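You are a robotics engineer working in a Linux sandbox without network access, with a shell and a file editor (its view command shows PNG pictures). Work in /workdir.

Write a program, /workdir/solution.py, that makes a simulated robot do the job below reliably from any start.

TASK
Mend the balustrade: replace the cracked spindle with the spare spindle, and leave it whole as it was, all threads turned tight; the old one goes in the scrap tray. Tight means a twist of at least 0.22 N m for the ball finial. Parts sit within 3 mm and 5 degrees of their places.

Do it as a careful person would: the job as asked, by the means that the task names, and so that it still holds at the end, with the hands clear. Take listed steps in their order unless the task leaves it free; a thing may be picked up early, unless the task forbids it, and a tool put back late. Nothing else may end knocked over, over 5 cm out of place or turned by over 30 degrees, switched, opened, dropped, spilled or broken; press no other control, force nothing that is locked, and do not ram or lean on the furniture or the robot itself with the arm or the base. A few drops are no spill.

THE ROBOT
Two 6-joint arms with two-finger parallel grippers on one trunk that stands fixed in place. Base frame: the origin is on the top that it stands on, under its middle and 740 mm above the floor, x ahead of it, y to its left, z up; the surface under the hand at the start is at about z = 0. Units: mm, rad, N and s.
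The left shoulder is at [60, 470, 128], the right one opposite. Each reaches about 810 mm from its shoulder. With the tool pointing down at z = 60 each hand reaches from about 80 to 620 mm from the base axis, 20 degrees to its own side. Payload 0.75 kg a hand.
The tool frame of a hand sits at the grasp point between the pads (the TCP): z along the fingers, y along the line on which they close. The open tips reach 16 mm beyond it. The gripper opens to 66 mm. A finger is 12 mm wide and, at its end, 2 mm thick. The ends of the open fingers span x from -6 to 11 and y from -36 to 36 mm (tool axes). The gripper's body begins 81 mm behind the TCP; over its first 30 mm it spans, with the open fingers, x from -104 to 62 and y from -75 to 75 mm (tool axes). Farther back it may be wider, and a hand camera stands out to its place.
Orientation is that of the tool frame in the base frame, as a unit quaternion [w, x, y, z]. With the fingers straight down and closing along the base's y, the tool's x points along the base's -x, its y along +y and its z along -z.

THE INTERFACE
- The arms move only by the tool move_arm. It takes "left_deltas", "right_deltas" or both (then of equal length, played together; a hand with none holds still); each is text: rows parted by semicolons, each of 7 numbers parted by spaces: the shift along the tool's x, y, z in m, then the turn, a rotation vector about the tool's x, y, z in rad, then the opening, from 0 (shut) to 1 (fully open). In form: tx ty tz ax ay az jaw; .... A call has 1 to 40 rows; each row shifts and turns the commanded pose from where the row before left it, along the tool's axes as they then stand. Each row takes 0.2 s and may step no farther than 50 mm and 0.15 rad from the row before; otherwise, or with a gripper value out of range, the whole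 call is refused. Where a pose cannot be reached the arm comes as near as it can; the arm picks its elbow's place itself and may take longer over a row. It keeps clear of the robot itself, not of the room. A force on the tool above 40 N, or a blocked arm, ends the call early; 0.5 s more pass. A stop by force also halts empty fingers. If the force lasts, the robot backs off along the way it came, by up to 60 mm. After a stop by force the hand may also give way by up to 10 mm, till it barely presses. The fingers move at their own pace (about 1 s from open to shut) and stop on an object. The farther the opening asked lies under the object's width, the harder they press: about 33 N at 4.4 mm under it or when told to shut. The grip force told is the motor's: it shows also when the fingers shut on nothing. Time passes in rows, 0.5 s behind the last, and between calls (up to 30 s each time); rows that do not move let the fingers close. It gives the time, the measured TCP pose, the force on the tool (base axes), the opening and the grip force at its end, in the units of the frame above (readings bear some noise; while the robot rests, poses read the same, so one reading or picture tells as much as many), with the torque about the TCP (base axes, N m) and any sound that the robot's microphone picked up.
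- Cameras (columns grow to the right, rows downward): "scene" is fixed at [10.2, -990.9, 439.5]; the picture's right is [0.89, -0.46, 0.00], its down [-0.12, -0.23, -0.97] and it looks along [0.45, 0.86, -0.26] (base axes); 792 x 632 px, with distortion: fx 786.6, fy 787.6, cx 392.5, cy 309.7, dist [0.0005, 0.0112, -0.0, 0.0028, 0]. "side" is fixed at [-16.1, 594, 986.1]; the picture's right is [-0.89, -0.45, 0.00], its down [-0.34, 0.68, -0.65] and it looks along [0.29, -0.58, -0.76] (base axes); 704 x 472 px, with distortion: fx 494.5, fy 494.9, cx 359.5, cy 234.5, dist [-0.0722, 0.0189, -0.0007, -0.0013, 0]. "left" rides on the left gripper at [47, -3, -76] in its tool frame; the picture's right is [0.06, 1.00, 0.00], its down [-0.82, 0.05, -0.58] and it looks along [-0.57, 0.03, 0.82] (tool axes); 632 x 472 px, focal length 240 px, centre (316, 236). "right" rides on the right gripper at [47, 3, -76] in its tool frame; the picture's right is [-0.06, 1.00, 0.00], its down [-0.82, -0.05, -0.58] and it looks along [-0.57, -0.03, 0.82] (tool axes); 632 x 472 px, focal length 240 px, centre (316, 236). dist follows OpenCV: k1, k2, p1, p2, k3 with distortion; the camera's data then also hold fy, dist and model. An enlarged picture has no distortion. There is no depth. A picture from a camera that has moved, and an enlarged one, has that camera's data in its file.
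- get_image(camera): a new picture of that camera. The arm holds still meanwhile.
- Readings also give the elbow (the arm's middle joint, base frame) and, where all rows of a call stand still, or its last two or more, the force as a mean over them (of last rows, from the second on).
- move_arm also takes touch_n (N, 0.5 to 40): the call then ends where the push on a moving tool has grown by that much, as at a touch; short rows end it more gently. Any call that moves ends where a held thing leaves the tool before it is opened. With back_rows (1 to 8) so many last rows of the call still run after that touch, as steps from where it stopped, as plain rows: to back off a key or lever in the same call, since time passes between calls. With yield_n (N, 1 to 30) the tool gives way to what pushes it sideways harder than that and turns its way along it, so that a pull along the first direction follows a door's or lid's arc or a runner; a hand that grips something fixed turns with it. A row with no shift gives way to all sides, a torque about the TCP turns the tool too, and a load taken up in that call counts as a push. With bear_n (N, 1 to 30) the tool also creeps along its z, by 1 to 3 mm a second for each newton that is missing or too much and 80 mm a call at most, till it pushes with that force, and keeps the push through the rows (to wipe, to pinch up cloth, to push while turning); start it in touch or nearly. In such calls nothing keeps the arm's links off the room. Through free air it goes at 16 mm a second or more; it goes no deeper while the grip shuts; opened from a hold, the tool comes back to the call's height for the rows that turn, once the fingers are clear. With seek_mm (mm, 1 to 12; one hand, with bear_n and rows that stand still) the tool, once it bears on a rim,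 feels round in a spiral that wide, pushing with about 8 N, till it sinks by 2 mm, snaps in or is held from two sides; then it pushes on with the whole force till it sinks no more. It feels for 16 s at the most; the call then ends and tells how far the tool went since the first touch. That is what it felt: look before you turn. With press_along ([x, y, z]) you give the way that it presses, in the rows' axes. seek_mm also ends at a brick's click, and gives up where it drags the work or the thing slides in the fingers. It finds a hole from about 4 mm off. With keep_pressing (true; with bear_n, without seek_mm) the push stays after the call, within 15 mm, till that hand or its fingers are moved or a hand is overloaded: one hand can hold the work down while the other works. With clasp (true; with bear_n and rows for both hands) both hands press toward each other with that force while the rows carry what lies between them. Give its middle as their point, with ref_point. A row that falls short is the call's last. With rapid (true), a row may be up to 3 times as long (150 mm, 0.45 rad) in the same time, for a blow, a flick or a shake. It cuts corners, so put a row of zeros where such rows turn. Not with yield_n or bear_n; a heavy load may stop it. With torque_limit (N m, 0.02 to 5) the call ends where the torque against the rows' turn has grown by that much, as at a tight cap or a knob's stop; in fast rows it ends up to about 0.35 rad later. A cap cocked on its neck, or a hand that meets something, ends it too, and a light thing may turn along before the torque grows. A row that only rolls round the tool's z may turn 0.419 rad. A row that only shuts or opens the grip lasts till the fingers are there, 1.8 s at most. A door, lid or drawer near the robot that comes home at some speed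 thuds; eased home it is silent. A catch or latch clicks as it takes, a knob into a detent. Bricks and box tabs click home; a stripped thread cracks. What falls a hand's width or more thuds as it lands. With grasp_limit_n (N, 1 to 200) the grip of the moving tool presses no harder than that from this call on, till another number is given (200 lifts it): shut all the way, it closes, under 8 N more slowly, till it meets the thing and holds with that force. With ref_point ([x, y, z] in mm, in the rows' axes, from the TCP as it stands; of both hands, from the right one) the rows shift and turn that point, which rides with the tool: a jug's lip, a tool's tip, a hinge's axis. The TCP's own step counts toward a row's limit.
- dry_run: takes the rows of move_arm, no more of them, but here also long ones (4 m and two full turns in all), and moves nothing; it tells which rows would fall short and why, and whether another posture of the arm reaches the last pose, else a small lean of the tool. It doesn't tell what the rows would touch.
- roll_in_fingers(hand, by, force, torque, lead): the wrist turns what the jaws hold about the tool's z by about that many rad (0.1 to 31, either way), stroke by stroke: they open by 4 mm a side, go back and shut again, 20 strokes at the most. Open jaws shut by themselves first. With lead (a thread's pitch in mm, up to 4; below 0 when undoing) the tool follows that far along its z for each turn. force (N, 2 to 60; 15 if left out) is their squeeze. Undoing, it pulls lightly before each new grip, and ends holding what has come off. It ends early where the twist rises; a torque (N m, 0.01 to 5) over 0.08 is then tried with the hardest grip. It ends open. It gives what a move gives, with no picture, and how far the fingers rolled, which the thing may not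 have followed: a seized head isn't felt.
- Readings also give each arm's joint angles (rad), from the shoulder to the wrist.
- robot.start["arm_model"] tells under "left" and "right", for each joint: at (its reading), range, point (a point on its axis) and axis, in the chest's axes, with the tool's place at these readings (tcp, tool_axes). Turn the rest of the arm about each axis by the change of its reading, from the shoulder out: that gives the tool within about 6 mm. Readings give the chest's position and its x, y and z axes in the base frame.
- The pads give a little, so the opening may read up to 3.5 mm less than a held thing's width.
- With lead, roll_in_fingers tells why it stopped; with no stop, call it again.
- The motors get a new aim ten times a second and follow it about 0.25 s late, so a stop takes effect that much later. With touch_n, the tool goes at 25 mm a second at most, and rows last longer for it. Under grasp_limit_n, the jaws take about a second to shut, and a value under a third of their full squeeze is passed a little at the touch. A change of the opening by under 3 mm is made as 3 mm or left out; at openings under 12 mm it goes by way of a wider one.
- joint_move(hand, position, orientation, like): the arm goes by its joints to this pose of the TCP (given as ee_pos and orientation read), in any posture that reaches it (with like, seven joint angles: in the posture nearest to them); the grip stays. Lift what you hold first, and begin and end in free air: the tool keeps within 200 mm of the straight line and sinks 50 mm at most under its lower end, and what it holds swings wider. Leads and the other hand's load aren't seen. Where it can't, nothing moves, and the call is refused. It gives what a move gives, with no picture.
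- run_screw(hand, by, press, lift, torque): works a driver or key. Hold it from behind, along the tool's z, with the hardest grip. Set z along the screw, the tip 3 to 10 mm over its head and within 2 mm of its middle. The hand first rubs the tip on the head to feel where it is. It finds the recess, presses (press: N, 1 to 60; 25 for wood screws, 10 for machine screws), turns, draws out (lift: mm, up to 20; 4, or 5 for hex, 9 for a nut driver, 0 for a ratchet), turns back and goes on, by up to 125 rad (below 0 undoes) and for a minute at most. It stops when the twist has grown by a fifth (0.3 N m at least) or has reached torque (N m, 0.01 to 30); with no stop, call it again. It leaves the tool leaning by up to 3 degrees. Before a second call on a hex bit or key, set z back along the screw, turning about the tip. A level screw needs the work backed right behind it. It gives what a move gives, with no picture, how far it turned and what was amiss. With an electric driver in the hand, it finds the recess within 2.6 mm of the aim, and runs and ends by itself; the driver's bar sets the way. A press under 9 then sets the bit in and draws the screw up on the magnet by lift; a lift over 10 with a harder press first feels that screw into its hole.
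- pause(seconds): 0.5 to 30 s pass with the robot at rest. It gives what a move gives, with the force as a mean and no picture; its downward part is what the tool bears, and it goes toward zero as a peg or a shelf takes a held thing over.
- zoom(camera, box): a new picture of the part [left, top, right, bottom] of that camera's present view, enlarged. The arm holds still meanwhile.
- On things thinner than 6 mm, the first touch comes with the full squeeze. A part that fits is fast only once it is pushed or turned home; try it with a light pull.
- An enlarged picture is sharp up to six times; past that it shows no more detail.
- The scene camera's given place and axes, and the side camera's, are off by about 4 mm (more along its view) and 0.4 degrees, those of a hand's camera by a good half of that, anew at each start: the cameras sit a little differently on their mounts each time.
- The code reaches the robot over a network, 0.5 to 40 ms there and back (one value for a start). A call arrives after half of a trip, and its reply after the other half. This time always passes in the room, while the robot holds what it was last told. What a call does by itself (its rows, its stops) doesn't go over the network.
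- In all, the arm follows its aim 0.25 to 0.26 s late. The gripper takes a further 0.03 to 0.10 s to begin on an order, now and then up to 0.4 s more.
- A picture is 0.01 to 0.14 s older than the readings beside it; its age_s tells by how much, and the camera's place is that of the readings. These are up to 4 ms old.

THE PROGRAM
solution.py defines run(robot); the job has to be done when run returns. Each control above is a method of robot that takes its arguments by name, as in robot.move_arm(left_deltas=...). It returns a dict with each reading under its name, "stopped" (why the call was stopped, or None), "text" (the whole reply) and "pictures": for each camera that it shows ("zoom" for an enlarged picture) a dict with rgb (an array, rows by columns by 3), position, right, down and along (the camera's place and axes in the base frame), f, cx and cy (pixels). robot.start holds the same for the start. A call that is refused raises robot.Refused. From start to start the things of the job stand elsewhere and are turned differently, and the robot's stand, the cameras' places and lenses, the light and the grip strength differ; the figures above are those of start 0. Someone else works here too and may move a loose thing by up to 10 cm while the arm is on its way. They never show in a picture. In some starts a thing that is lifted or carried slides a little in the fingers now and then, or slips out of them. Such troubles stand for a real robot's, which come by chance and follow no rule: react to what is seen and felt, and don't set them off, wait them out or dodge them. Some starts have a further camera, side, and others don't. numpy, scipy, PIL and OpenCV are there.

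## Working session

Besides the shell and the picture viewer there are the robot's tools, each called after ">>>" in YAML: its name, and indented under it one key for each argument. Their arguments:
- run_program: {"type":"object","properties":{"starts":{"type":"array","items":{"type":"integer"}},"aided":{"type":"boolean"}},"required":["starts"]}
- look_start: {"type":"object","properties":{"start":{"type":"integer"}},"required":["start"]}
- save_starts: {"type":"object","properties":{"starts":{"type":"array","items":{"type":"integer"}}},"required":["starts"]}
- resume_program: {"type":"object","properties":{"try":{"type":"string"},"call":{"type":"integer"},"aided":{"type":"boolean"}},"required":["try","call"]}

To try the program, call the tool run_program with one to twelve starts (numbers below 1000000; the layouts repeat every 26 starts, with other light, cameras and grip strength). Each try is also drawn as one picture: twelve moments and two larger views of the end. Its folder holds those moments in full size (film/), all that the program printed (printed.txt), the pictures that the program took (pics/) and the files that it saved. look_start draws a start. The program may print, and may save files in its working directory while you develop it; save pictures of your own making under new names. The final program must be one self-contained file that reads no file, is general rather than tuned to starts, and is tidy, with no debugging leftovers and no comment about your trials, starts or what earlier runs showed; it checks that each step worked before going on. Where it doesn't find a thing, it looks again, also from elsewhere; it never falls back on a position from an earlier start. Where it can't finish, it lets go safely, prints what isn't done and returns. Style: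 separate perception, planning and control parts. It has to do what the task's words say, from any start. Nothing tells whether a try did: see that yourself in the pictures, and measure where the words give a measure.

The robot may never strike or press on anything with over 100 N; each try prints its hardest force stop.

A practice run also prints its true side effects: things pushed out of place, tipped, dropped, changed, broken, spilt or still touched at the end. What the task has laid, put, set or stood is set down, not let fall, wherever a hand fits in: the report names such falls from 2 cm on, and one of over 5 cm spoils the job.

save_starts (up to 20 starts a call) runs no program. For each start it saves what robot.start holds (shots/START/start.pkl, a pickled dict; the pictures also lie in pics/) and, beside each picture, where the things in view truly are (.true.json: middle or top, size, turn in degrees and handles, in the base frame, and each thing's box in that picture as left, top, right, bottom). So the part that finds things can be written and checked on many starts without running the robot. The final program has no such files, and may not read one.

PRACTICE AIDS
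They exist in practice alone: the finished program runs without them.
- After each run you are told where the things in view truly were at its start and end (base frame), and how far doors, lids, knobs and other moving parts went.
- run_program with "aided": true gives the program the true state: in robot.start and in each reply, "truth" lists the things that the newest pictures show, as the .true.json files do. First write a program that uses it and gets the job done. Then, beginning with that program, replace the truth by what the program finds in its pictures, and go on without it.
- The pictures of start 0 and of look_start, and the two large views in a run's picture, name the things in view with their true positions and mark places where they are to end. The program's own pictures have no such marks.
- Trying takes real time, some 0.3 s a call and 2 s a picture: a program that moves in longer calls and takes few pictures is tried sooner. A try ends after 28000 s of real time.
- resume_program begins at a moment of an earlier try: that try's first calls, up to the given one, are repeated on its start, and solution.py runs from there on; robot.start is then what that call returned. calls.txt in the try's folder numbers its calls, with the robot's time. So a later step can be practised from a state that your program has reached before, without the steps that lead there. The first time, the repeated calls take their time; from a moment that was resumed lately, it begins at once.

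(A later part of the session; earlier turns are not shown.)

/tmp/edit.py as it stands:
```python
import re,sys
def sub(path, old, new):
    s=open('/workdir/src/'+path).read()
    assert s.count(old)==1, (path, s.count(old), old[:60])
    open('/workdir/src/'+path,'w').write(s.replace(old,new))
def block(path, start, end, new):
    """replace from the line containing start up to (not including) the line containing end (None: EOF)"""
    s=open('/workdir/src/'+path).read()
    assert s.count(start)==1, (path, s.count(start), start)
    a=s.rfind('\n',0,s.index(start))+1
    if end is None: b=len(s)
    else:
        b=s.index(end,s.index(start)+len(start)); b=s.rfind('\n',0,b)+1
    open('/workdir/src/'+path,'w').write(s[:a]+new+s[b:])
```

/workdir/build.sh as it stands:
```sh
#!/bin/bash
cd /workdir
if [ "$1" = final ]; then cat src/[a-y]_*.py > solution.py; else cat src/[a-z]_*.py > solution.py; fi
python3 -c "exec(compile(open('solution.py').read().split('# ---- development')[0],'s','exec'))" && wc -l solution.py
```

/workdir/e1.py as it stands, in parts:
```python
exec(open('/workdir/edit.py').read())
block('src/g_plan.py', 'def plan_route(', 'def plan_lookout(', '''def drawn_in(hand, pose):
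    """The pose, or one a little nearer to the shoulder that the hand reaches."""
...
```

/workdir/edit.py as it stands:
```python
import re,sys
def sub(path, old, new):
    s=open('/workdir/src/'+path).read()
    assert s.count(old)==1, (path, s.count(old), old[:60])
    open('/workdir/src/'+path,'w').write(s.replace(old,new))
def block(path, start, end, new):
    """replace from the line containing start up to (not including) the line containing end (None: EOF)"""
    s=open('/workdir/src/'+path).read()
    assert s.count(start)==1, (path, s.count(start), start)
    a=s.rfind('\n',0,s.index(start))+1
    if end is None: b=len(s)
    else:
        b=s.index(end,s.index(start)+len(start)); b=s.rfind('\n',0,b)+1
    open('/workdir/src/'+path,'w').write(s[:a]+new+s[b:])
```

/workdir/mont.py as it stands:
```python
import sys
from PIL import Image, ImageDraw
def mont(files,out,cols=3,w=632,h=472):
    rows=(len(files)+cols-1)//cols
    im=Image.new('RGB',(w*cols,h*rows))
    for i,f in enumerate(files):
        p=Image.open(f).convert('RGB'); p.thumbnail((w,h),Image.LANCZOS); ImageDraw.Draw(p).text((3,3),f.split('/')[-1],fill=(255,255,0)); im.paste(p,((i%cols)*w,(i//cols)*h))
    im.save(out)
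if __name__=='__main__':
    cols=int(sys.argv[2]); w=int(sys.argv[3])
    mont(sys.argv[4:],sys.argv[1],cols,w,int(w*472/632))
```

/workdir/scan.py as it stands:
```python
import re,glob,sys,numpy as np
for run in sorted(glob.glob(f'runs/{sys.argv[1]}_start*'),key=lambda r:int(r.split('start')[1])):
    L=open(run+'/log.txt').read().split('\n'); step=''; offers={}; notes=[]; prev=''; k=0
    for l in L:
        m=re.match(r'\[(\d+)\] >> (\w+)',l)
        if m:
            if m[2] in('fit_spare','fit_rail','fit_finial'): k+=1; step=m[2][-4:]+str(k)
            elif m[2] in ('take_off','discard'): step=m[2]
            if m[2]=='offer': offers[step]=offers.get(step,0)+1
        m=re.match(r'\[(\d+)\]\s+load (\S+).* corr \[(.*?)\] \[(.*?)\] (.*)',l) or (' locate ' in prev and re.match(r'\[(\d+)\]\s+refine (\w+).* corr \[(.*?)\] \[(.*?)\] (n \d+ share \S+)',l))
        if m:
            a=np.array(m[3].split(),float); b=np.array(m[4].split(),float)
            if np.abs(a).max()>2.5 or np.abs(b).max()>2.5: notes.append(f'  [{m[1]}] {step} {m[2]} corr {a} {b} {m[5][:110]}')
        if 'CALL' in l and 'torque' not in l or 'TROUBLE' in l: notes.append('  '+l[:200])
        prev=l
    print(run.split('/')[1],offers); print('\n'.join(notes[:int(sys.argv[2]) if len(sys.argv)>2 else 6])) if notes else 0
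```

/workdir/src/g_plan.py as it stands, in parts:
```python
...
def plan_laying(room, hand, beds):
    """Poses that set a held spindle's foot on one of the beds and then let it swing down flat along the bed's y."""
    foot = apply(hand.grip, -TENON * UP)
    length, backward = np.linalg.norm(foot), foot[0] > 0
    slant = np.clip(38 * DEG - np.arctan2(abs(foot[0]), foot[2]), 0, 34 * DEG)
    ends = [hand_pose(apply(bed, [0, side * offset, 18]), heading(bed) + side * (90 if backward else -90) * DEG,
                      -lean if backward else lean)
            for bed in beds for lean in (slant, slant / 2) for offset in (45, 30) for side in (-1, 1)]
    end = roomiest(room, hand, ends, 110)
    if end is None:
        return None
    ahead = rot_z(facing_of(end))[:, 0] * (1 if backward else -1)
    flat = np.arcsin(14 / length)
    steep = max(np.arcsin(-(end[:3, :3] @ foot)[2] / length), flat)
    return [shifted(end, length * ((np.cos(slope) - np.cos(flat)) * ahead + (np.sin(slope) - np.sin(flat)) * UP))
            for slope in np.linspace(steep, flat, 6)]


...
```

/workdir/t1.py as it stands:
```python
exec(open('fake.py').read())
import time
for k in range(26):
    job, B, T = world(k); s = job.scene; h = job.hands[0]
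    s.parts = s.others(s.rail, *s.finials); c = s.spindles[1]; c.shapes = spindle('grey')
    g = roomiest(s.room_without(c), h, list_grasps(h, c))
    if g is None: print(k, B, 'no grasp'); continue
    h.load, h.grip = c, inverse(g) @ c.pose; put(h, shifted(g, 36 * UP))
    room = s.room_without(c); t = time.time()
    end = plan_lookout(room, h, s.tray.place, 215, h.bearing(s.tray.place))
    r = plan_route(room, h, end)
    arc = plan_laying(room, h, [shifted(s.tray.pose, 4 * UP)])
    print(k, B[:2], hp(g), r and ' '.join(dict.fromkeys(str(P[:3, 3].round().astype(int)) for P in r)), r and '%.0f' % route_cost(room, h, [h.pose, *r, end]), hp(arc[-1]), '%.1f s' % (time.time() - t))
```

```bash
cd /workdir && sed -i "s#'src/#'#" e1.py && python3 e1.py && python3 t1.py | awk '!seen[$2$3$4]++'
```

```text
0 [ 285. -100.] [ -0.6 -27.4 118.6] face -69 tilt 26 [-100  -27  155] [-107    8  275] [-100  345  275] [  0 345 275] 803 [  0. 390.  22.] face 90 tilt 13 1.7 s
1 [ 235. -100.] [ -0.4 -27.6 118.7] face -74 tilt 22 [-60 -28 155] [-67   8 255] [-60 345 255] [  0 345 255] 885 [  0. 390.  22.] face 90 tilt 17 2.1 s
3 [285.   0.] [ -0.4 -28.1 118.9] face -66 tilt 14 [-60 -28 155] [-60 -28 275] [-60 345 275] [  0 345 275] 690 [  0. 390.  22.] face 90 tilt 25 1.6 s
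4 [285. -50.] [ -0.4 -28.1 118.9] face -68 tilt 14 [-100  -28  155] [-108    7  275] [-100  345  275] [  0 345 275] 803 [  0. 390.  22.] face 90 tilt 25 1.8 s
6 [235. -50.] [ -0.3 -28.1 118.9] face -72 tilt 14 [-60 -28 155] [-67   7 275] [-60 345 275] [  0 345 275] 673 [  0. 375.  22.] face 90 tilt 12 1.4 s
13 [ 135. -100.] [ -0.1 -27.9 118.8] face -83 tilt 16 [ 57 -16 155] [ 52   7 195] [ 60 345 215] [  0 345 215] 958 [  0. 315.  22.] face -90 tilt 11 2.0 s
24 [235.   0.] [ -0.3 -28.1 118.9] face -71 tilt 14 [  0 -28 275] [  0 345 275] 585 [  0. 375.  22.] face 90 tilt 25 1.2 s
```

```bash
cd /workdir && python3 - <<'EOF'
exec(open('/workdir/edit.py').read())
sub('g_plan.py', "for offset in (45, 30) for side", "for offset in (45, 32, 20) for side")
EOF
./build.sh && python3 t1.py | awk '!seen[$2$3$4]++' | cut -c1-16,100-
```

```text
2045 solution.py
0 [ 285. -100.] 275] [  0 345 275] 803 [  0. 390.  22.] face 90 tilt 13 1.8 s
1 [ 235. -100.]  345 255] 885 [  0. 390.  22.] face 90 tilt 17 2.1 s
3 [285.   0.] [ 45 275] 690 [  0. 390.  22.] face 90 tilt 25 1.6 s
4 [285. -50.] [ 5] [  0 345 275] 803 [  0. 390.  22.] face 90 tilt 25 1.8 s
6 [235. -50.] [ 45 275] 673 [  0. 365.  22.] face 90 tilt 12 1.3 s
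13 [ 135. -100.]0 345 215] 958 [  0. 325.  22.] face -90 tilt 11 2.0 s
24 [235.   0.] [] face 90 tilt 25 1.2 s
```

>>> run_program:
  starts: [39,42,51,37,35,28,29,30]
  aided: true

```text
start 39: the program ran to its end; ended at 556 s after 257 calls; force stops 0; side effects: none; picture: runs/014_start39/film.png
truly, at the start (base frame, mm): spindle middle [135.0, -13.0, 71.0], turned -90.0 degrees; spindle middle [135.0, -71.0, 71.0], turned -90.0 degrees; spare spindle middle [9.0, -256.0, 75.0], turned -102.0 degrees; spindle middle [135.0, -187.0, 71.0], turned -90.0 degrees; top rail middle [135.0, -100.0, 130.0], turned -90.0 degrees; ball finial middle [135.0, 45.0, 159.0], turned -90.0 degrees; ball finial middle [135.0, -245.0, 159.0], turned -90.0 degrees; cracked spindle middle [135.0, -129.0, 71.0], turned -90.0 degrees; gallery scrap top [135.0, 245.0, 4.0], turned -90.0 degrees; leaflet middle [392.0, -386.0, 133.0], turned -106.0 degrees; drilled block middle [9.0, -256.0, 13.0], turned -102.0 degrees; scrap tray middle [135.0, 245.0, 18.0], turned -90.0 degrees
truly, at the end (base frame, mm): spindle middle [135.0, -13.0, 71.0], turned -90.0 degrees; spindle middle [135.0, -71.0, 71.0], turned -90.0 degrees; spare spindle middle [9.0, -256.0, 75.0], turned -102.0 degrees; spindle middle [135.0, -187.0, 71.0], turned -90.0 degrees; top rail middle [135.0, -100.0, 130.0], turned -90.0 degrees; ball finial middle [278.0, 201.0, 22.0], turned -8.0 degrees; ball finial middle [-73.0, -170.0, 22.0], turned -174.0 degrees; cracked spindle middle [135.0, -129.0, 71.0], turned -90.0 degrees; gallery scrap top [135.0, 245.0, 4.0], turned -90.0 degrees; leaflet middle [392.0, -386.0, 133.0], turned -106.0 degrees; scrap tray middle [135.0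, 245.0, 18.0], turned -90.0 degrees; drilled block middle [9.0, -256.0, 13.0], turned -102.0 degrees
Not done: lift off the rail, as the right hand cannot reach its goal.
Not done: the later steps, so the balustrade is not mended.

start 42: the program ran to its end; ended at 1347 s after 723 calls; force stops 1, the hardest at 60 N; side effects: gallery scrap was pushed out of place; picture: runs/014_start42/film.png
truly, at the start (base frame, mm): spindle middle [135.0, -13.0, 71.0], turned -90.0 degrees; spindle middle [135.0, -71.0, 71.0], turned -90.0 degrees; spare spindle middle [-4.0, -308.0, 75.0], turned -98.0 degrees; spindle middle [135.0, -187.0, 71.0], turned -90.0 degrees; top rail middle [135.0, -100.0, 130.0], turned -90.0 degrees; ball finial middle [135.0, 45.0, 159.0], turned -90.0 degrees; ball finial middle [135.0, -245.0, 159.0], turned -90.0 degrees; cracked spindle middle [135.0, -129.0, 71.0], turned -90.0 degrees; gallery scrap top [135.0, 245.0, 4.0], turned -90.0 degrees; leaflet middle [405.0, -336.0, 133.0], turned -89.0 degrees; scrap tray middle [135.0, 245.0, 18.0], turned -90.0 degrees; drilled block middle [-4.0, -308.0, 13.0], turned -98.0 degrees
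truly, at the end (base frame, mm): spindle middle [135.0, -13.0, 71.0], turned -90.0 degrees; spindle middle [135.0, -71.0, 71.0], turned -90.0 degrees; spare spindle middle [135.0, -129.0, 71.0], turned -122.0 degrees; spindle middle [135.0, -187.0, 71.0], turned -90.0 degrees; top rail middle [136.0, -99.0, 130.0], turned -90.0 degrees; ball finial middle [135.0, 45.0, 159.0], turned -144.0 degrees; ball finial middle [135.0, -245.0, 160.0], turned 45.0 degrees; cracked spindle middle [178.0, 278.0, 14.0], turned -160.0 degrees; gallery scrap top [175.0, 285.0, 4.0], turned -68.0 degrees; leaflet middle [405.0, -336.0, 133.0], turned -89.0 degrees; scrap tray middle [175.0, 285.0, 18.0], turned -68.0 degrees; drilled block middle [-5.0, -308.0, 13.0], turned -98.0 degrees

start 51: the program ran to its end; ended at 1500 s after 762 calls; force stops 1, the hardest at 56 N; side effects: gallery scrap was pushed out of place; picture: runs/014_start51/film.png
truly, at the start (base frame, mm): spindle middle [135.0, -13.0, 71.0], turned -90.0 degrees; spindle middle [135.0, -71.0, 71.0], turned -90.0 degrees; spare spindle middle [209.0, -430.0, 75.0], turned -103.0 degrees; spindle middle [135.0, -187.0, 71.0], turned -90.0 degrees; top rail middle [135.0, -100.0, 130.0], turned -90.0 degrees; ball finial middle [135.0, 45.0, 159.0], turned -90.0 degrees; ball finial middle [135.0, -245.0, 159.0], turned -90.0 degrees; cracked spindle middle [135.0, -129.0, 71.0], turned -90.0 degrees; gallery scrap top [135.0, 245.0, 4.0], turned -90.0 degrees; leaflet middle [458.0, -339.0, 133.0], turned -72.0 degrees; drilled block middle [209.0, -430.0, 13.0], turned -103.0 degrees; scrap tray middle [135.0, 245.0, 18.0], turned -90.0 degrees
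truly, at the end (base frame, mm): spindle middle [135.0, -13.0, 71.0], turned -90.0 degrees; spindle middle [135.0, -71.0, 71.0], turned -90.0 degrees; spare spindle middle [135.0, -129.0, 71.0], turned -22.0 degrees; spindle middle [135.0, -187.0, 71.0], turned -90.0 degrees; top rail middle [135.0, -100.0, 130.0], turned -90.0 degrees; ball finial middle [135.0, 45.0, 159.0], turned 95.0 degrees; ball finial middle [135.0, -245.0, 160.0], turned 130.0 degrees; cracked spindle middle [190.0, 254.0, 14.0], turned -159.0 degrees; gallery scrap top [174.0, 285.0, 4.0], turned -69.0 degrees; drilled block middle [209.0, -430.0, 13.0], turned -103.0 degrees; leaflet middle [458.0, -339.0, 133.0], turned -72.0 degrees; scrap tray middle [174.0, 285.0, 18.0], turned -69.0 degrees

start 37: the program ran to its end; ended at 1255 s after 683 calls; force stops 0; side effects: none; picture: runs/014_start37/film.png
truly, at the start (base frame, mm): spindle middle [285.0, 37.0, 71.0], turned -90.0 degrees; spindle middle [285.0, -21.0, 71.0], turned -90.0 degrees; spare spindle middle [148.0, -244.0, 75.0], turned -64.0 degrees; spindle middle [285.0, -137.0, 71.0], turned -90.0 degrees; top rail middle [285.0, -50.0, 130.0], turned -90.0 degrees; ball finial middle [285.0, 95.0, 159.0], turned -90.0 degrees; ball finial middle [285.0, -195.0, 159.0], turned -90.0 degrees; cracked spindle middle [285.0, -79.0, 71.0], turned -90.0 degrees; gallery scrap top [285.0, 295.0, 4.0], turned -90.0 degrees; drilled block middle [148.0, -244.0, 13.0], turned -64.0 degrees; scrap tray middle [285.0, 295.0, 18.0], turned -90.0 degrees; leaflet middle [593.0, -407.0, 133.0], turned -79.0 degrees
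truly, at the end (base frame, mm): spindle middle [285.0, 37.0, 71.0], turned -90.0 degrees; spindle middle [285.0, -21.0, 71.0], turned -90.0 degrees; spare spindle middle [285.0, -79.0, 71.0], turned -43.0 degrees; spindle middle [285.0, -137.0, 71.0], turned -90.0 degrees; top rail middle [286.0, -50.0, 130.0], turned -90.0 degrees; ball finial middle [285.0, 95.0, 159.0], turned 91.0 degrees; ball finial middle [285.0, -195.0, 160.0], turned 141.0 degrees; cracked spindle middle [284.0, 295.0, 14.0], turned -3.0 degrees; scrap tray middle [285.0, 295.0, 18.0], turned -90.0 degrees; drilled block middle [148.0, -245.0, 13.0], turned -63.0 degrees; leaflet middle [593.0, -407.0, 133.0], turned -79.0 degrees

start 35: the program ran to its end; ended at 1239 s after 675 calls; force stops 0; side effects: none; picture: runs/014_start35/film.png
truly, at the start (base frame, mm): spindle middle [285.0, 37.0, 71.0], turned -90.0 degrees; spindle middle [285.0, -21.0, 71.0], turned -90.0 degrees; spare spindle middle [339.0, -344.0, 75.0], turned -87.0 degrees; spindle middle [285.0, -137.0, 71.0], turned -90.0 degrees; top rail middle [285.0, -50.0, 130.0], turned -90.0 degrees; ball finial middle [285.0, 95.0, 159.0], turned -90.0 degrees; ball finial middle [285.0, -195.0, 159.0], turned -90.0 degrees; cracked spindle middle [285.0, -79.0, 71.0], turned -90.0 degrees; gallery scrap top [285.0, 295.0, 4.0], turned -90.0 degrees; drilled block middle [339.0, -344.0, 13.0], turned -87.0 degrees; scrap tray middle [285.0, 295.0, 18.0], turned -90.0 degrees
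truly, at the end (base frame, mm): spindle middle [285.0, 37.0, 71.0], turned -90.0 degrees; spindle middle [285.0, -21.0, 71.0], turned -90.0 degrees; spare spindle middle [285.0, -79.0, 71.0], turned -20.0 degrees; spindle middle [285.0, -137.0, 71.0], turned -90.0 degrees; top rail middle [285.0, -51.0, 130.0], turned -90.0 degrees; ball finial middle [285.0, 95.0, 159.0], turned 89.0 degrees; ball finial middle [285.0, -195.0, 159.0], turned 79.0 degrees; cracked spindle middle [285.0, 302.0, 14.0], turned -2.0 degrees; gallery scrap top [285.0, 295.0, 4.0], turned -90.0 degrees; drilled block middle [338.0, -344.0, 13.0], turned -87.0 degrees; scrap tray middle [285.0, 295.0, 18.0], turned -90.0 degrees

start 28: the program ran to its end; ended at 1234 s after 661 calls; force stops 0; side effects: none; picture: runs/014_start28/film.png
truly, at the start (base frame, mm): spindle middle [285.0, -13.0, 71.0], turned -90.0 degrees; spindle middle [285.0, -71.0, 71.0], turned -90.0 degrees; spare spindle middle [321.0, -404.0, 75.0], turned -120.0 degrees; spindle middle [285.0, -187.0, 71.0], turned -90.0 degrees; top rail middle [285.0, -100.0, 130.0], turned -90.0 degrees; ball finial middle [285.0, 45.0, 159.0], turned -90.0 degrees; ball finial middle [285.0, -245.0, 159.0], turned -90.0 degrees; cracked spindle middle [285.0, -129.0, 71.0], turned -90.0 degrees; gallery scrap top [285.0, 245.0, 4.0], turned -90.0 degrees; drilled block middle [321.0, -404.0, 13.0], turned -120.0 degrees; leaflet middle [527.0, -413.0, 133.0], turned -87.0 degrees; scrap tray middle [285.0, 245.0, 18.0], turned -90.0 degrees
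truly, at the end (base frame, mm): spindle middle [285.0, -13.0, 71.0], turned -90.0 degrees; spindle middle [285.0, -71.0, 71.0], turned -90.0 degrees; spare spindle middle [285.0, -129.0, 71.0], turned -44.0 degrees; spindle middle [285.0, -187.0, 71.0], turned -90.0 degrees; top rail middle [285.0, -100.0, 130.0], turned -90.0 degrees; ball finial middle [285.0, 45.0, 159.0], turned 95.0 degrees; ball finial middle [285.0, -245.0, 160.0], turned -174.0 degrees; cracked spindle middle [284.0, 248.0, 14.0], turned -2.0 degrees; gallery scrap top [285.0, 244.0, 4.0], turned -90.0 degrees; drilled block middle [321.0, -404.0, 13.0], turned -120.0 degrees; scrap tray middle [285.0, 244.0, 18.0], turned -90.0 degrees; leaflet middle [527.0, -413.0, 133.0], turned -87.0 degrees

start 29: the program ran to its end; ended at 1323 s after 731 calls; force stops 0; side effects: none; picture: runs/014_start29/film.png
truly, at the start (base frame, mm): spindle middle [285.0, 87.0, 71.0], turned -90.0 degrees; spindle middle [285.0, 29.0, 71.0], turned -90.0 degrees; spare spindle middle [348.0, -303.0, 75.0], turned -123.0 degrees; spindle middle [285.0, -87.0, 71.0], turned -90.0 degrees; top rail middle [285.0, 0.0, 130.0], turned -90.0 degrees; ball finial middle [285.0, 145.0, 159.0], turned -90.0 degrees; ball finial middle [285.0, -145.0, 159.0], turned -90.0 degrees; cracked spindle middle [285.0, -29.0, 71.0], turned -90.0 degrees; gallery scrap top [285.0, 345.0, 4.0], turned -90.0 degrees; drilled block middle [348.0, -303.0, 13.0], turned -123.0 degrees; scrap tray middle [285.0, 345.0, 18.0], turned -90.0 degrees
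truly, at the end (base frame, mm): spindle middle [285.0, 87.0, 71.0], turned -90.0 degrees; spindle middle [285.0, 29.0, 71.0], turned -90.0 degrees; spare spindle middle [285.0, -29.0, 71.0], turned -63.0 degrees; spindle middle [285.0, -87.0, 71.0], turned -90.0 degrees; top rail middle [284.0, 0.0, 130.0], turned -90.0 degrees; ball finial middle [285.0, 145.0, 159.0], turned 91.0 degrees; ball finial middle [285.0, -145.0, 160.0], turned 136.0 degrees; cracked spindle middle [284.0, 348.0, 14.0], turned -2.0 degrees; gallery scrap top [285.0, 345.0, 4.0], turned -90.0 degrees; scrap tray middle [285.0, 345.0, 18.0], turned -90.0 degrees; drilled block middle [348.0, -303.0, 13.0], turned -123.0 degrees

start 30: the program ran to its end; ended at 1246 s after 666 calls; force stops 0; side effects: none; picture: runs/014_start30/film.png
truly, at the start (base frame, mm): spindle middle [285.0, 37.0, 71.0], turned -90.0 degrees; spindle middle [285.0, -21.0, 71.0], turned -90.0 degrees; spare spindle middle [374.0, -324.0, 75.0], turned -103.0 degrees; spindle middle [285.0, -137.0, 71.0], turned -90.0 degrees; top rail middle [285.0, -50.0, 130.0], turned -90.0 degrees; ball finial middle [285.0, 95.0, 159.0], turned -90.0 degrees; ball finial middle [285.0, -195.0, 159.0], turned -90.0 degrees; cracked spindle middle [285.0, -79.0, 71.0], turned -90.0 degrees; gallery scrap top [285.0, 295.0, 4.0], turned -90.0 degrees; drilled block middle [374.0, -324.0, 13.0], turned -103.0 degrees; scrap tray middle [285.0, 295.0, 18.0], turned -90.0 degrees
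truly, at the end (base frame, mm): spindle middle [285.0, 37.0, 71.0], turned -90.0 degrees; spindle middle [285.0, -21.0, 71.0], turned -90.0 degrees; spare spindle middle [285.0, -79.0, 71.0], turned -39.0 degrees; spindle middle [285.0, -137.0, 71.0], turned -90.0 degrees; top rail middle [285.0, -49.0, 130.0], turned -90.0 degrees; ball finial middle [285.0, 95.0, 159.0], turned 86.0 degrees; ball finial middle [285.0, -195.0, 160.0], turned 140.0 degrees; cracked spindle middle [285.0, 301.0, 14.0], turned -2.0 degrees; gallery scrap top [285.0, 295.0, 4.0], turned -90.0 degrees; scrap tray middle [285.0, 295.0, 18.0], turned -90.0 degrees; drilled block middle [373.0, -324.0, 13.0], turned -103.0 degrees
```

```bash
cd /workdir && python3 scan.py 014 5 | cut -c1-210; grep -n -A6 ">> take_off rail" runs/014_start39/log.txt | head -24 | grep -v -E "refine|search" | cut -c1-200
```

```text
014_start28 {'pare1': 1, 'rail2': 1, 'nial3': 1, 'nial4': 1}
  [223] take_off finial corr [-0.1  0.2 -0.8] [ -0.3  -0.2 108.5] mid [   0.9 -145.8  194.6] ball finial [   0. -146.  194.] yaw 117.0 tilt 0
014_start29 {'pare1': 1, 'rail4': 1, 'nial5': 1, 'nial7': 1}
  [219] take_off finial corr [-0.9  0.1 -0.7] [  0.4  -0.3 110.1] mid [   0.3 -145.9  203.4] ball finial [  -1. -146.  202.] yaw 118.0 tilt 1
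  [393]   CALL move_arm {'grasp_limit_n': 200} | heard: thud stopped in row 7 (right hand): the held thing left the tool; the commanded pose is now the measured one | F [-1.2, -0.6, -1.8] M [0.01, 0.03,
  [393] TROUBLE in fit_rail the rail slipped out of the fingers
  [417]   CALL move_arm {'grasp_limit_n': 200} | stopped in row 2 (right hand): the held thing left the tool; the commanded pose is now the measured one | F [-0.5, 0.4, -1.4] M [0.03, 0.01, -0.04] gap 0
  [417] TROUBLE in pick_up the rail slipped out of the fingers
014_start30 {'pare1': 1, 'rail2': 1, 'nial3': 1, 'nial4': 1}
  [225] take_off finial corr [-0.3  0.3 -1.9] [-1.000e-01  4.000e-01  1.103e+02] mid [   1.4 -145.6  201.4] ball finial [   0. -146.  201.] yaw 121.0 tilt 2
014_start35 {'pare1': 1, 'rail2': 1, 'nial3': 1, 'nial4': 1}
  [232] take_off finial corr [ 0.1  0.3 -1.3] [-2.000e-01  1.000e-01  1.093e+02] mid [  -0.2 -146.8  202.2] ball finial [  -2. -147.  201.] yaw 119.0 tilt 1
014_start37 {'pare1': 1, 'rail2': 1, 'nial3': 1, 'nial4': 1}
  [234] take_off finial corr [ 1.4  0.1 -1.3] [-8.000e-01  1.000e-01  1.091e+02] mid [   0.8 -145.8  201.7] ball finial [   0. -146.  200.] yaw 116.0 tilt 0
014_start39 {}
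  [223] take_off finial corr [-0.2  0.1 -0.9] [  0.    0.3 151.1] mid [   1.2 -144.3  202.5] ball finial [   0. -145.  201.] yaw 117.0 tilt 1
  [240] TROUBLE in reach_for the right hand cannot reach its goal
  [240] TROUBLE in pick_up the right hand cannot reach its goal
  [240] TROUBLE in take_off the right hand cannot reach its goal
  [243] TROUBLE in reach_for the right hand cannot reach its goal
014_start42 {'pare1': 1, 'rail2': 1, 'nial4': 1, 'nial5': 1}
  [224] take_off finial corr [ 1.2  0.2 -2.3] [-1.000e-01  0.000e+00  1.531e+02] mid [   1.6 -145.9  202.2] ball finial [   0. -146.  201.] yaw 121.0 tilt 1
  [327]   CALL move_arm {'grasp_limit_n': 10} | stops so far: 1, the hardest at 60 N stopped in row 3 (left hand): the force on the tool passed its limit at 60 N (the readings are from after the stop); 
  [327] TROUBLE in lay the left arm was stopped: stopped in row 3 (left hand): the force on the tool passed its limit at 60 N (the readings are from after the stop); the commanded pose is now the measur
  [327] TROUBLE in discard the left arm was stopped: stopped in row 3 (left hand): the force on the tool passed its limit at 60 N (the readings are from after the stop); the commanded pose is now the me
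  [331] discard grey corr [-3.1 11.4  4.4] [7.8 2.6 0. ] n 26 share 0.27
014_start51 {'pare1': 1, 'rail2': 1, 'nial3': 1, 'nial4': 1}
  [230] take_off finial corr [2.2 0.2 0.2] [2.0e-01 1.0e-01 1.5e+02] mid [   1.6 -143.8  200.2] ball finial [   0. -144.  199.] yaw 118.0 tilt 1
  [331]   CALL move_arm {'grasp_limit_n': 10} | stops so far: 1, the hardest at 56 N stopped in row 2 (left hand): the force on the tool passed its limit at 56 N (the readings are from after the stop); 
  [331] TROUBLE in lay the left arm was stopped: stopped in row 2 (left hand): the force on the tool passed its limit at 56 N (the readings are from after the stop); the commanded pose is now the measur
  [331] TROUBLE in discard the left arm was stopped: stopped in row 2 (left hand): the force on the tool passed its limit at 56 N (the readings are from after the stop); the commanded pose is now the me
  [335] discard grey corr [-1.6  8.1  3.9] [ 6.8  1.8 -0. ] n 45 share 0.43
132:[239] >> take_off rail
133-[239] >> pick_up rail
134-[239] >> reach_for rail
135-[240]   no route [  0.    0.  181.5] face 90.0 tilt 0.0
136-[240] TROUBLE in reach_for the right hand cannot reach its goal
137-[240] TROUBLE in pick_up the right hand cannot reach its goal
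138-[240] TROUBLE in take_off the right hand cannot reach its goal
--
140:[242] >> take_off rail
141-[242] >> pick_up rail
142-[242] >> reach_for rail
143-[243]   no route [  0.    0.  181.5] face 90.0 tilt 0.0
144-[243] TROUBLE in reach_for the right hand cannot reach its goal
145-[243] TROUBLE in pick_up the right hand cannot reach its goal
146-[243] TROUBLE in take_off the right hand cannot reach its goal
--
148:[245] >> take_off rail
149-[245] >> pick_up rail
150-[245] >> reach_for rail
151-[246]   no route [  0.    0.  181.5] face 90.0 tilt 0.0
152-[246] TROUBLE in reach_for the right hand cannot reach its goal
153-[246] TROUBLE in pick_up the right hand cannot reach its goal
154-[246] TROUBLE in take_off the right hand cannot reach its goal
--
```

```bash
cd /workdir && awk '/>> discard/{p=1} />> fit_spare/{p=0} p' runs/014_start42/log.txt | grep -v -E "refine|search|locate" | cut -c1-250 | head -40
```

```text
[289] >> discard
[289] >> pick_up cracked spindle
[289] >> reach_for cracked spindle
[289]   route right [-15   1 260] [ 112 -320  329] -> [ 112.1 -319.9  329.2] face -0.0 tilt 0.1 room 35 81
[292]   route left [107 515 334] [100 515 334] [ 93   6 177] [ -1 -17 177] -> [ -1.5 -17.  157.3] face -83.1 tilt 16.0 room 5 39
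[305]   took cracked spindle gap 17.0 grip [25.3 -0.3 93.1] rv[-111.1 -125.1   15.3] [1.1 1.2 0.8 0.6 0.7 1. ]
[312]   load cracked [  0.  -30.5  58.8] rv[-0.4 -0.  -0.2] corr [-0.8 -0.1  0.1] [-0.  -0.2  0. ] mid [  0.  -30.1 107.8] cracked spindle [  0. -30. 108.] yaw -90.0 tilt 0
[312] >> find tray
[312]   route left [ 57 -16 155] [ 55  -5 195] [ 60 345 215] [  1 345 215] -> [  1.  344.9 215. ] face -71.8 tilt 0.0 room 30 62
[318]   load cracked [ -6.6 368.8 122.6] rv[14.9  3.4 11.3] corr [ 0.1  0.  -0.1] [-0.1  0.1 -0. ] mid [ -2.5 356.6 169.8] cracked spindle [ -2. 358. 170.] yaw -79.0 tilt 15
[318]   spot tray True [  0.7 357.3   0. ] rv[0.  0.  0.1] tilt 0 mid [  0.7 357.3  16.5] scrap tray [  0. 345.  18.] yaw -90.0 tilt 0
[318] >> lay left
[318]   route left [  1 347 216] [  1 397 160] -> [  0.6 397.  119.8] face -89.9 tilt 11.6 room 0 36
[327]   CALL move_arm {'grasp_limit_n': 10} | stops so far: 1, the hardest at 60 N stopped in row 3 (left hand): the force on the tool passed its limit at 60 N (the readings are from after the stop); the commanded pose is now the measured one | F [-0
[327] TROUBLE in lay the left arm was stopped: stopped in row 3 (left hand): the force on the tool passed its limit at 60 N (the readings are from after the stop); the commanded pose is now the measured one
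[327] TROUBLE in discard the left arm was stopped: stopped in row 3 (left hand): the force on the tool passed its limit at 60 N (the readings are from after the stop); the commanded pose is now the measured one
[327] >> recover 
[328] >> discard
[328] >> pick_up cracked spindle
[328] >> find tray
[328]   route left [  1 343 154] [  1 357 215] -> [  0.7 357.3 215. ] face -71.0 tilt 0.0 room 0 71
[331]   load cracked [-22.2 428.  160.2] rv[54.6 11.1 11.9] corr [ 48.8   1.2 -38. ] [-1.3 40.3 -0.5] mid [ -9.8 389.5 187.9] cracked spindle [ -9. 389. 188.] yaw -99.0 tilt 58
[331]   spot tray False [  0.7 357.3   0. ] rv[0.  0.  0.1] tilt 0 mid [  0.7 357.3  16.5] scrap tray [ 40. 385.  18.] yaw -68.0 tilt 0
[331]   route left [  0 359 256] [  1 357 300] -> [  0.7 357.3 300. ] face -71.0 tilt 0.0 room 126 45
[334]   load cracked [-23.7 427.7 245.4] rv[55.1 11.2 11.5] corr [0. 0. 0.] [ 0.  0. -0.] mid [-11.3 389.  272.8] cracked spindle [-11. 389. 273.] yaw -99.0 tilt 58
[334]   spot tray True [ 39.7 385.6   0. ] rv[ 0.   0.  22.4] tilt 0 mid [ 39.7 385.6  16.5] scrap tray [ 40. 385.  18.] yaw -68.0 tilt 0
[334] >> lay left
[334]   route left [ -1 358 301] [ 49 362 124] -> [ 49.3 362.2  84.4] face -67.6 tilt 0.0 room 31 53
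[346] >> in_tray cracked spindle
[346] >> find tray
[346]   route left [ 55 345 139] [ 40 386 215] -> [ 39.7 385.6 215. ] face -58.6 tilt 0.0 room 160 69
[349]   spot tray True [ 40.7 385.1   0. ] rv[ 0.   0.  22.5] tilt 0 mid [ 40.7 385.1  16.5] scrap tray [ 40. 385.  18.] yaw -68.0 tilt 0
[349] >> find cracked spindle
[349]   route left [ 41 385 216] [ 57 344 230] -> [ 56.8 344.  230. ] face -60.2 tilt 0.0 room 158 99
[352]   spot_seated cracked spindle False [ 56.8 344.  -27. ] rv[0. 0. 0.] tilt 0 mid [ 56.8 344.   22. ] cracked spindle [ 43. 378.  14.] yaw -160.0 tilt 91
[352]   spot cracked spindle True [ 23.4 422.6  10.3] rv[ -23.   113.5 -115.7] tilt 89 mid [ 42.5 377.5  11.2] cracked spindle [ 43. 378.  14.] yaw -160.0 tilt 91
```

```bash
cd /workdir && grep -E "^\[318\]" runs/014_start42/log.txt | grep -E "refine red|search" | cut -c1-200; grep -E "spot tray" runs/014_start*/log.txt | sed -E 's/runs.014_//; s/log.txt//; s/rv.*mid//' | cut -c1-150 | awk '{print}' | head -30; grep -E "refine red|search red" runs/014_start51/log.txt | tail -22 | head -8 | cut -c1-200;  python3 mont.py pics/a.png 2 700 runs/014_start42/o318_fit_red.jpg runs/014_start42/o318_look.jpg
```

```text
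[318]   search red ['0.46 [  1.  357.3   0. ] 0', '0.39 [ 13.4 394.4   0. ] 0', '0.36 [  1.  369.7   0. ] 127']
[318]   refine red [  0.7 357.3  -1.6] rv[0.  0.  0.1] corr [-0.4  0.  -1.6] [0.  0.  0.1] n 82 share 0.87 | mid [  0.7 357.3  14.9] scrap tray [  0. 345.  18.] yaw -90.0 tilt 0
[318]   refine red [  0.6 394.5  -1.8] rv[0.  0.  0.1] corr [-12.8   0.   -1.8] [0.  0.  0.1] n 71 share 0.76 | mid [  0.6 394.5  14.7] scrap tray [  0. 345.  18.] yaw -90.0 tilt 0
[318]   refine red [  2.1 368.2   0.1] rv[  0.    0.  124.9] corr [ 1.1 -1.4  0.1] [ 0.   0.  -2.6] n 4 share 0.03 | mid [  2.1 368.2  16.6] scrap tray [  0. 345.  18.] yaw -90.0 tilt 0
start28/:[47]   spot tray True [  1.1 344.4   0. ]  [  1.1 344.4  16.5] scrap tray [  0. 345.  18.] yaw -90.0 tilt 0
start28/:[310]   spot tray True [  0.4 345.4   0. ]  [  0.4 345.4  16.5] scrap tray [  0. 345.  18.] yaw -90.0 tilt 0
start28/:[324]   spot tray True [  1.1 345.3   0. ]  [  1.1 345.3  16.5] scrap tray [  0. 344.  18.] yaw -90.0 tilt 0
start29/:[44]   spot tray True [  1.3 346.    0. ]  [  1.3 346.   16.5] scrap tray [  0. 345.  18.] yaw -90.0 tilt 0
start29/:[301]   spot tray True [  0.3 345.6   0. ]  [  0.3 345.6  16.5] scrap tray [  0. 345.  18.] yaw -90.0 tilt 0
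start29/:[315]   spot tray True [ -0.1 344.7   0. ]  [ -0.1 344.7  16.5] scrap tray [  0. 345.  18.] yaw -90.0 tilt 0
start30/:[45]   spot tray True [  0.8 345.8   0. ]  [  0.8 345.8  16.5] scrap tray [  0. 345.  18.] yaw -90.0 tilt 0
start30/:[313]   spot tray True [  1.3 345.4   0. ]  [  1.3 345.4  16.5] scrap tray [  0. 345.  18.] yaw -90.0 tilt 0
start30/:[328]   spot tray True [  0.7 344.8   0. ]  [  0.7 344.8  16.5] scrap tray [  0. 345.  18.] yaw -90.0 tilt 0
start35/:[47]   spot tray True [  2.5 345.9   0. ]  [  2.5 345.9  16.5] scrap tray [  0. 345.  18.] yaw -90.0 tilt 0
start35/:[315]   spot tray True [  0.6 345.5   0. ]  [  0.6 345.5  16.5] scrap tray [  0. 345.  18.] yaw -90.0 tilt 0
start35/:[330]   spot tray True [  0.9 344.6   0. ]  [  0.9 344.6  16.5] scrap tray [  0. 345.  18.] yaw -90.0 tilt 0
start37/:[44]   spot tray True [  1.4 345.2   0. ]  [  1.4 345.2  16.5] scrap tray [  0. 345.  18.] yaw -90.0 tilt 0
start37/:[320]   spot tray True [  0.4 345.3   0. ]  [  0.4 345.3  16.5] scrap tray [  0. 345.  18.] yaw -90.0 tilt 0
start37/:[334]   spot tray True [  0.1 344.4   0. ]  [  0.1 344.4  16.5] scrap tray [  0. 345.  18.] yaw -90.0 tilt 0
start39/:[45]   spot tray True [  0.8 344.9   0. ]  [  0.8 344.9  16.5] scrap tray [  0. 345.  18.] yaw -90.0 tilt 0
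start42/:[45]   spot tray True [  1.  344.9   0. ]  [  1.  344.9  16.5] scrap tray [  0. 345.  18.] yaw -90.0 tilt 0
start42/:[132]   spot tray False [  1.  344.9   0. ]  [  1.  344.9  16.5] scrap tray [  0. 345.  18.] yaw -90.0 tilt 0
start42/:[318]   spot tray True [  0.7 357.3   0. ]  [  0.7 357.3  16.5] scrap tray [  0. 345.  18.] yaw -90.0 tilt 0
start42/:[331]   spot tray False [  0.7 357.3   0. ]  [  0.7 357.3  16.5] scrap tray [ 40. 385.  18.] yaw -68.0 tilt 0
start42/:[334]   spot tray True [ 39.7 385.6   0. ]  [ 39.7 385.6  16.5] scrap tray [ 40. 385.  18.] yaw -68.0 tilt 0
start42/:[349]   spot tray True [ 40.7 385.1   0. ]  [ 40.7 385.1  16.5] scrap tray [ 40. 385.  18.] yaw -68.0 tilt 0
start51/:[47]   spot tray True [ -0.5 345.3   0. ]  [ -0.5 345.3  16.5] scrap tray [  0. 345.  18.] yaw -90.0 tilt 0
start51/:[322]   spot tray True [  1.  357.7   0. ]  [  1.  357.7  16.5] scrap tray [  0. 345.  18.] yaw -90.0 tilt 0
start51/:[335]   spot tray False [  1.  357.7   0. ]  [  1.  357.7  16.5] scrap tray [ 36. 387.  18.] yaw -69.0 tilt 0
start51/:[338]   spot tray True [ 52.5 345.5   0. ]  [ 52.5 345.5  16.5] scrap tray [ 36. 387.  18.] yaw -69.0 tilt 0
start51/:[354]   spot tray True [ 41.  381.5   0. ]  [ 41.  381.5  16.5] scrap tray [ 41. 381.  18.] yaw -69.0 tilt 0
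start51/:[379]   spot tray True [ 51.3 355.9   0. ]  [ 51.3 355.9  16.5] scrap tray [ 41. 381.  18.] yaw -69.0 tilt 0
start51/:[393]   spot tray True [ 39.3 385.2   0. ]  [ 39.3 385.2  16.5] scrap tray [ 39. 385.  18.] yaw -69.0 tilt 0
[322]   refine red [  1.1 332.9  -1.4] rv[0.  0.  0.2] corr [13.9  0.  -1.4] [0.  0.  0.2] n 80 share 0.78 | mid [  1.1 332.9  15.1] scrap tray [  0. 345.  18.] yaw -90.0 tilt 0
[322]   refine red [  1.  394.8  -1.7] rv[  -0.    -0.  -179.9] corr [-10.9   0.   -1.7] [0.  0.  7.6] n 71 share 0.74 | mid [  1.  394.8  14.8] scrap tray [  0. 345.  18.] yaw -90.0 tilt 0
[335]   search red ['0.45 [ 62.9 382.4   0. ] 23', '0.36 [ 50.5 419.6   0. ] 15', '0.36 [ 75.3 345.3   0. ] 23']
[335]   refine red [ 62.9 382.4   0. ] rv[ 0.   0.  22.5] corr [0. 0. 0.] [0. 0. 0.] n 0 share 0.00 | mid [ 62.9 382.4  16.5] scrap tray [ 36. 387.  18.] yaw -69.0 tilt 0
[335]   refine red [ 38.6 416.8  -0.4] rv[ 0.   0.  13.2] corr [-11.9  -2.7  -0.4] [ 0.   0.  -1.8] n 16 share 0.23 | mid [ 38.6 416.8  16.1] scrap tray [ 36. 387.  18.] yaw -69.0 tilt 0
[335]   refine red [ 75.3 345.3   0. ] rv[ 0.   0.  22.5] corr [0. 0. 0.] [0. 0. 0.] n 0 share 0.00 | mid [ 75.3 345.3  16.5] scrap tray [ 36. 387.  18.] yaw -69.0 tilt 0
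[338]   search red ['0.43 [ 56.  388.2   0. ] 23', '0.35 [ 68.2 351.6   0. ] 23', '0.32 [ 43.8 424.9   0. ] 15']
[338]   refine red [ 54.1 393.4  -0. ] rv[ 0.   0.  20.1] corr [-1.9  5.2 -0. ] [ 0.   0.  -2.4] n 9 share 0.16 | mid [ 54.1 393.4  16.5] scrap tray [ 36. 387.  18.] yaw -69.0 tilt 0
```

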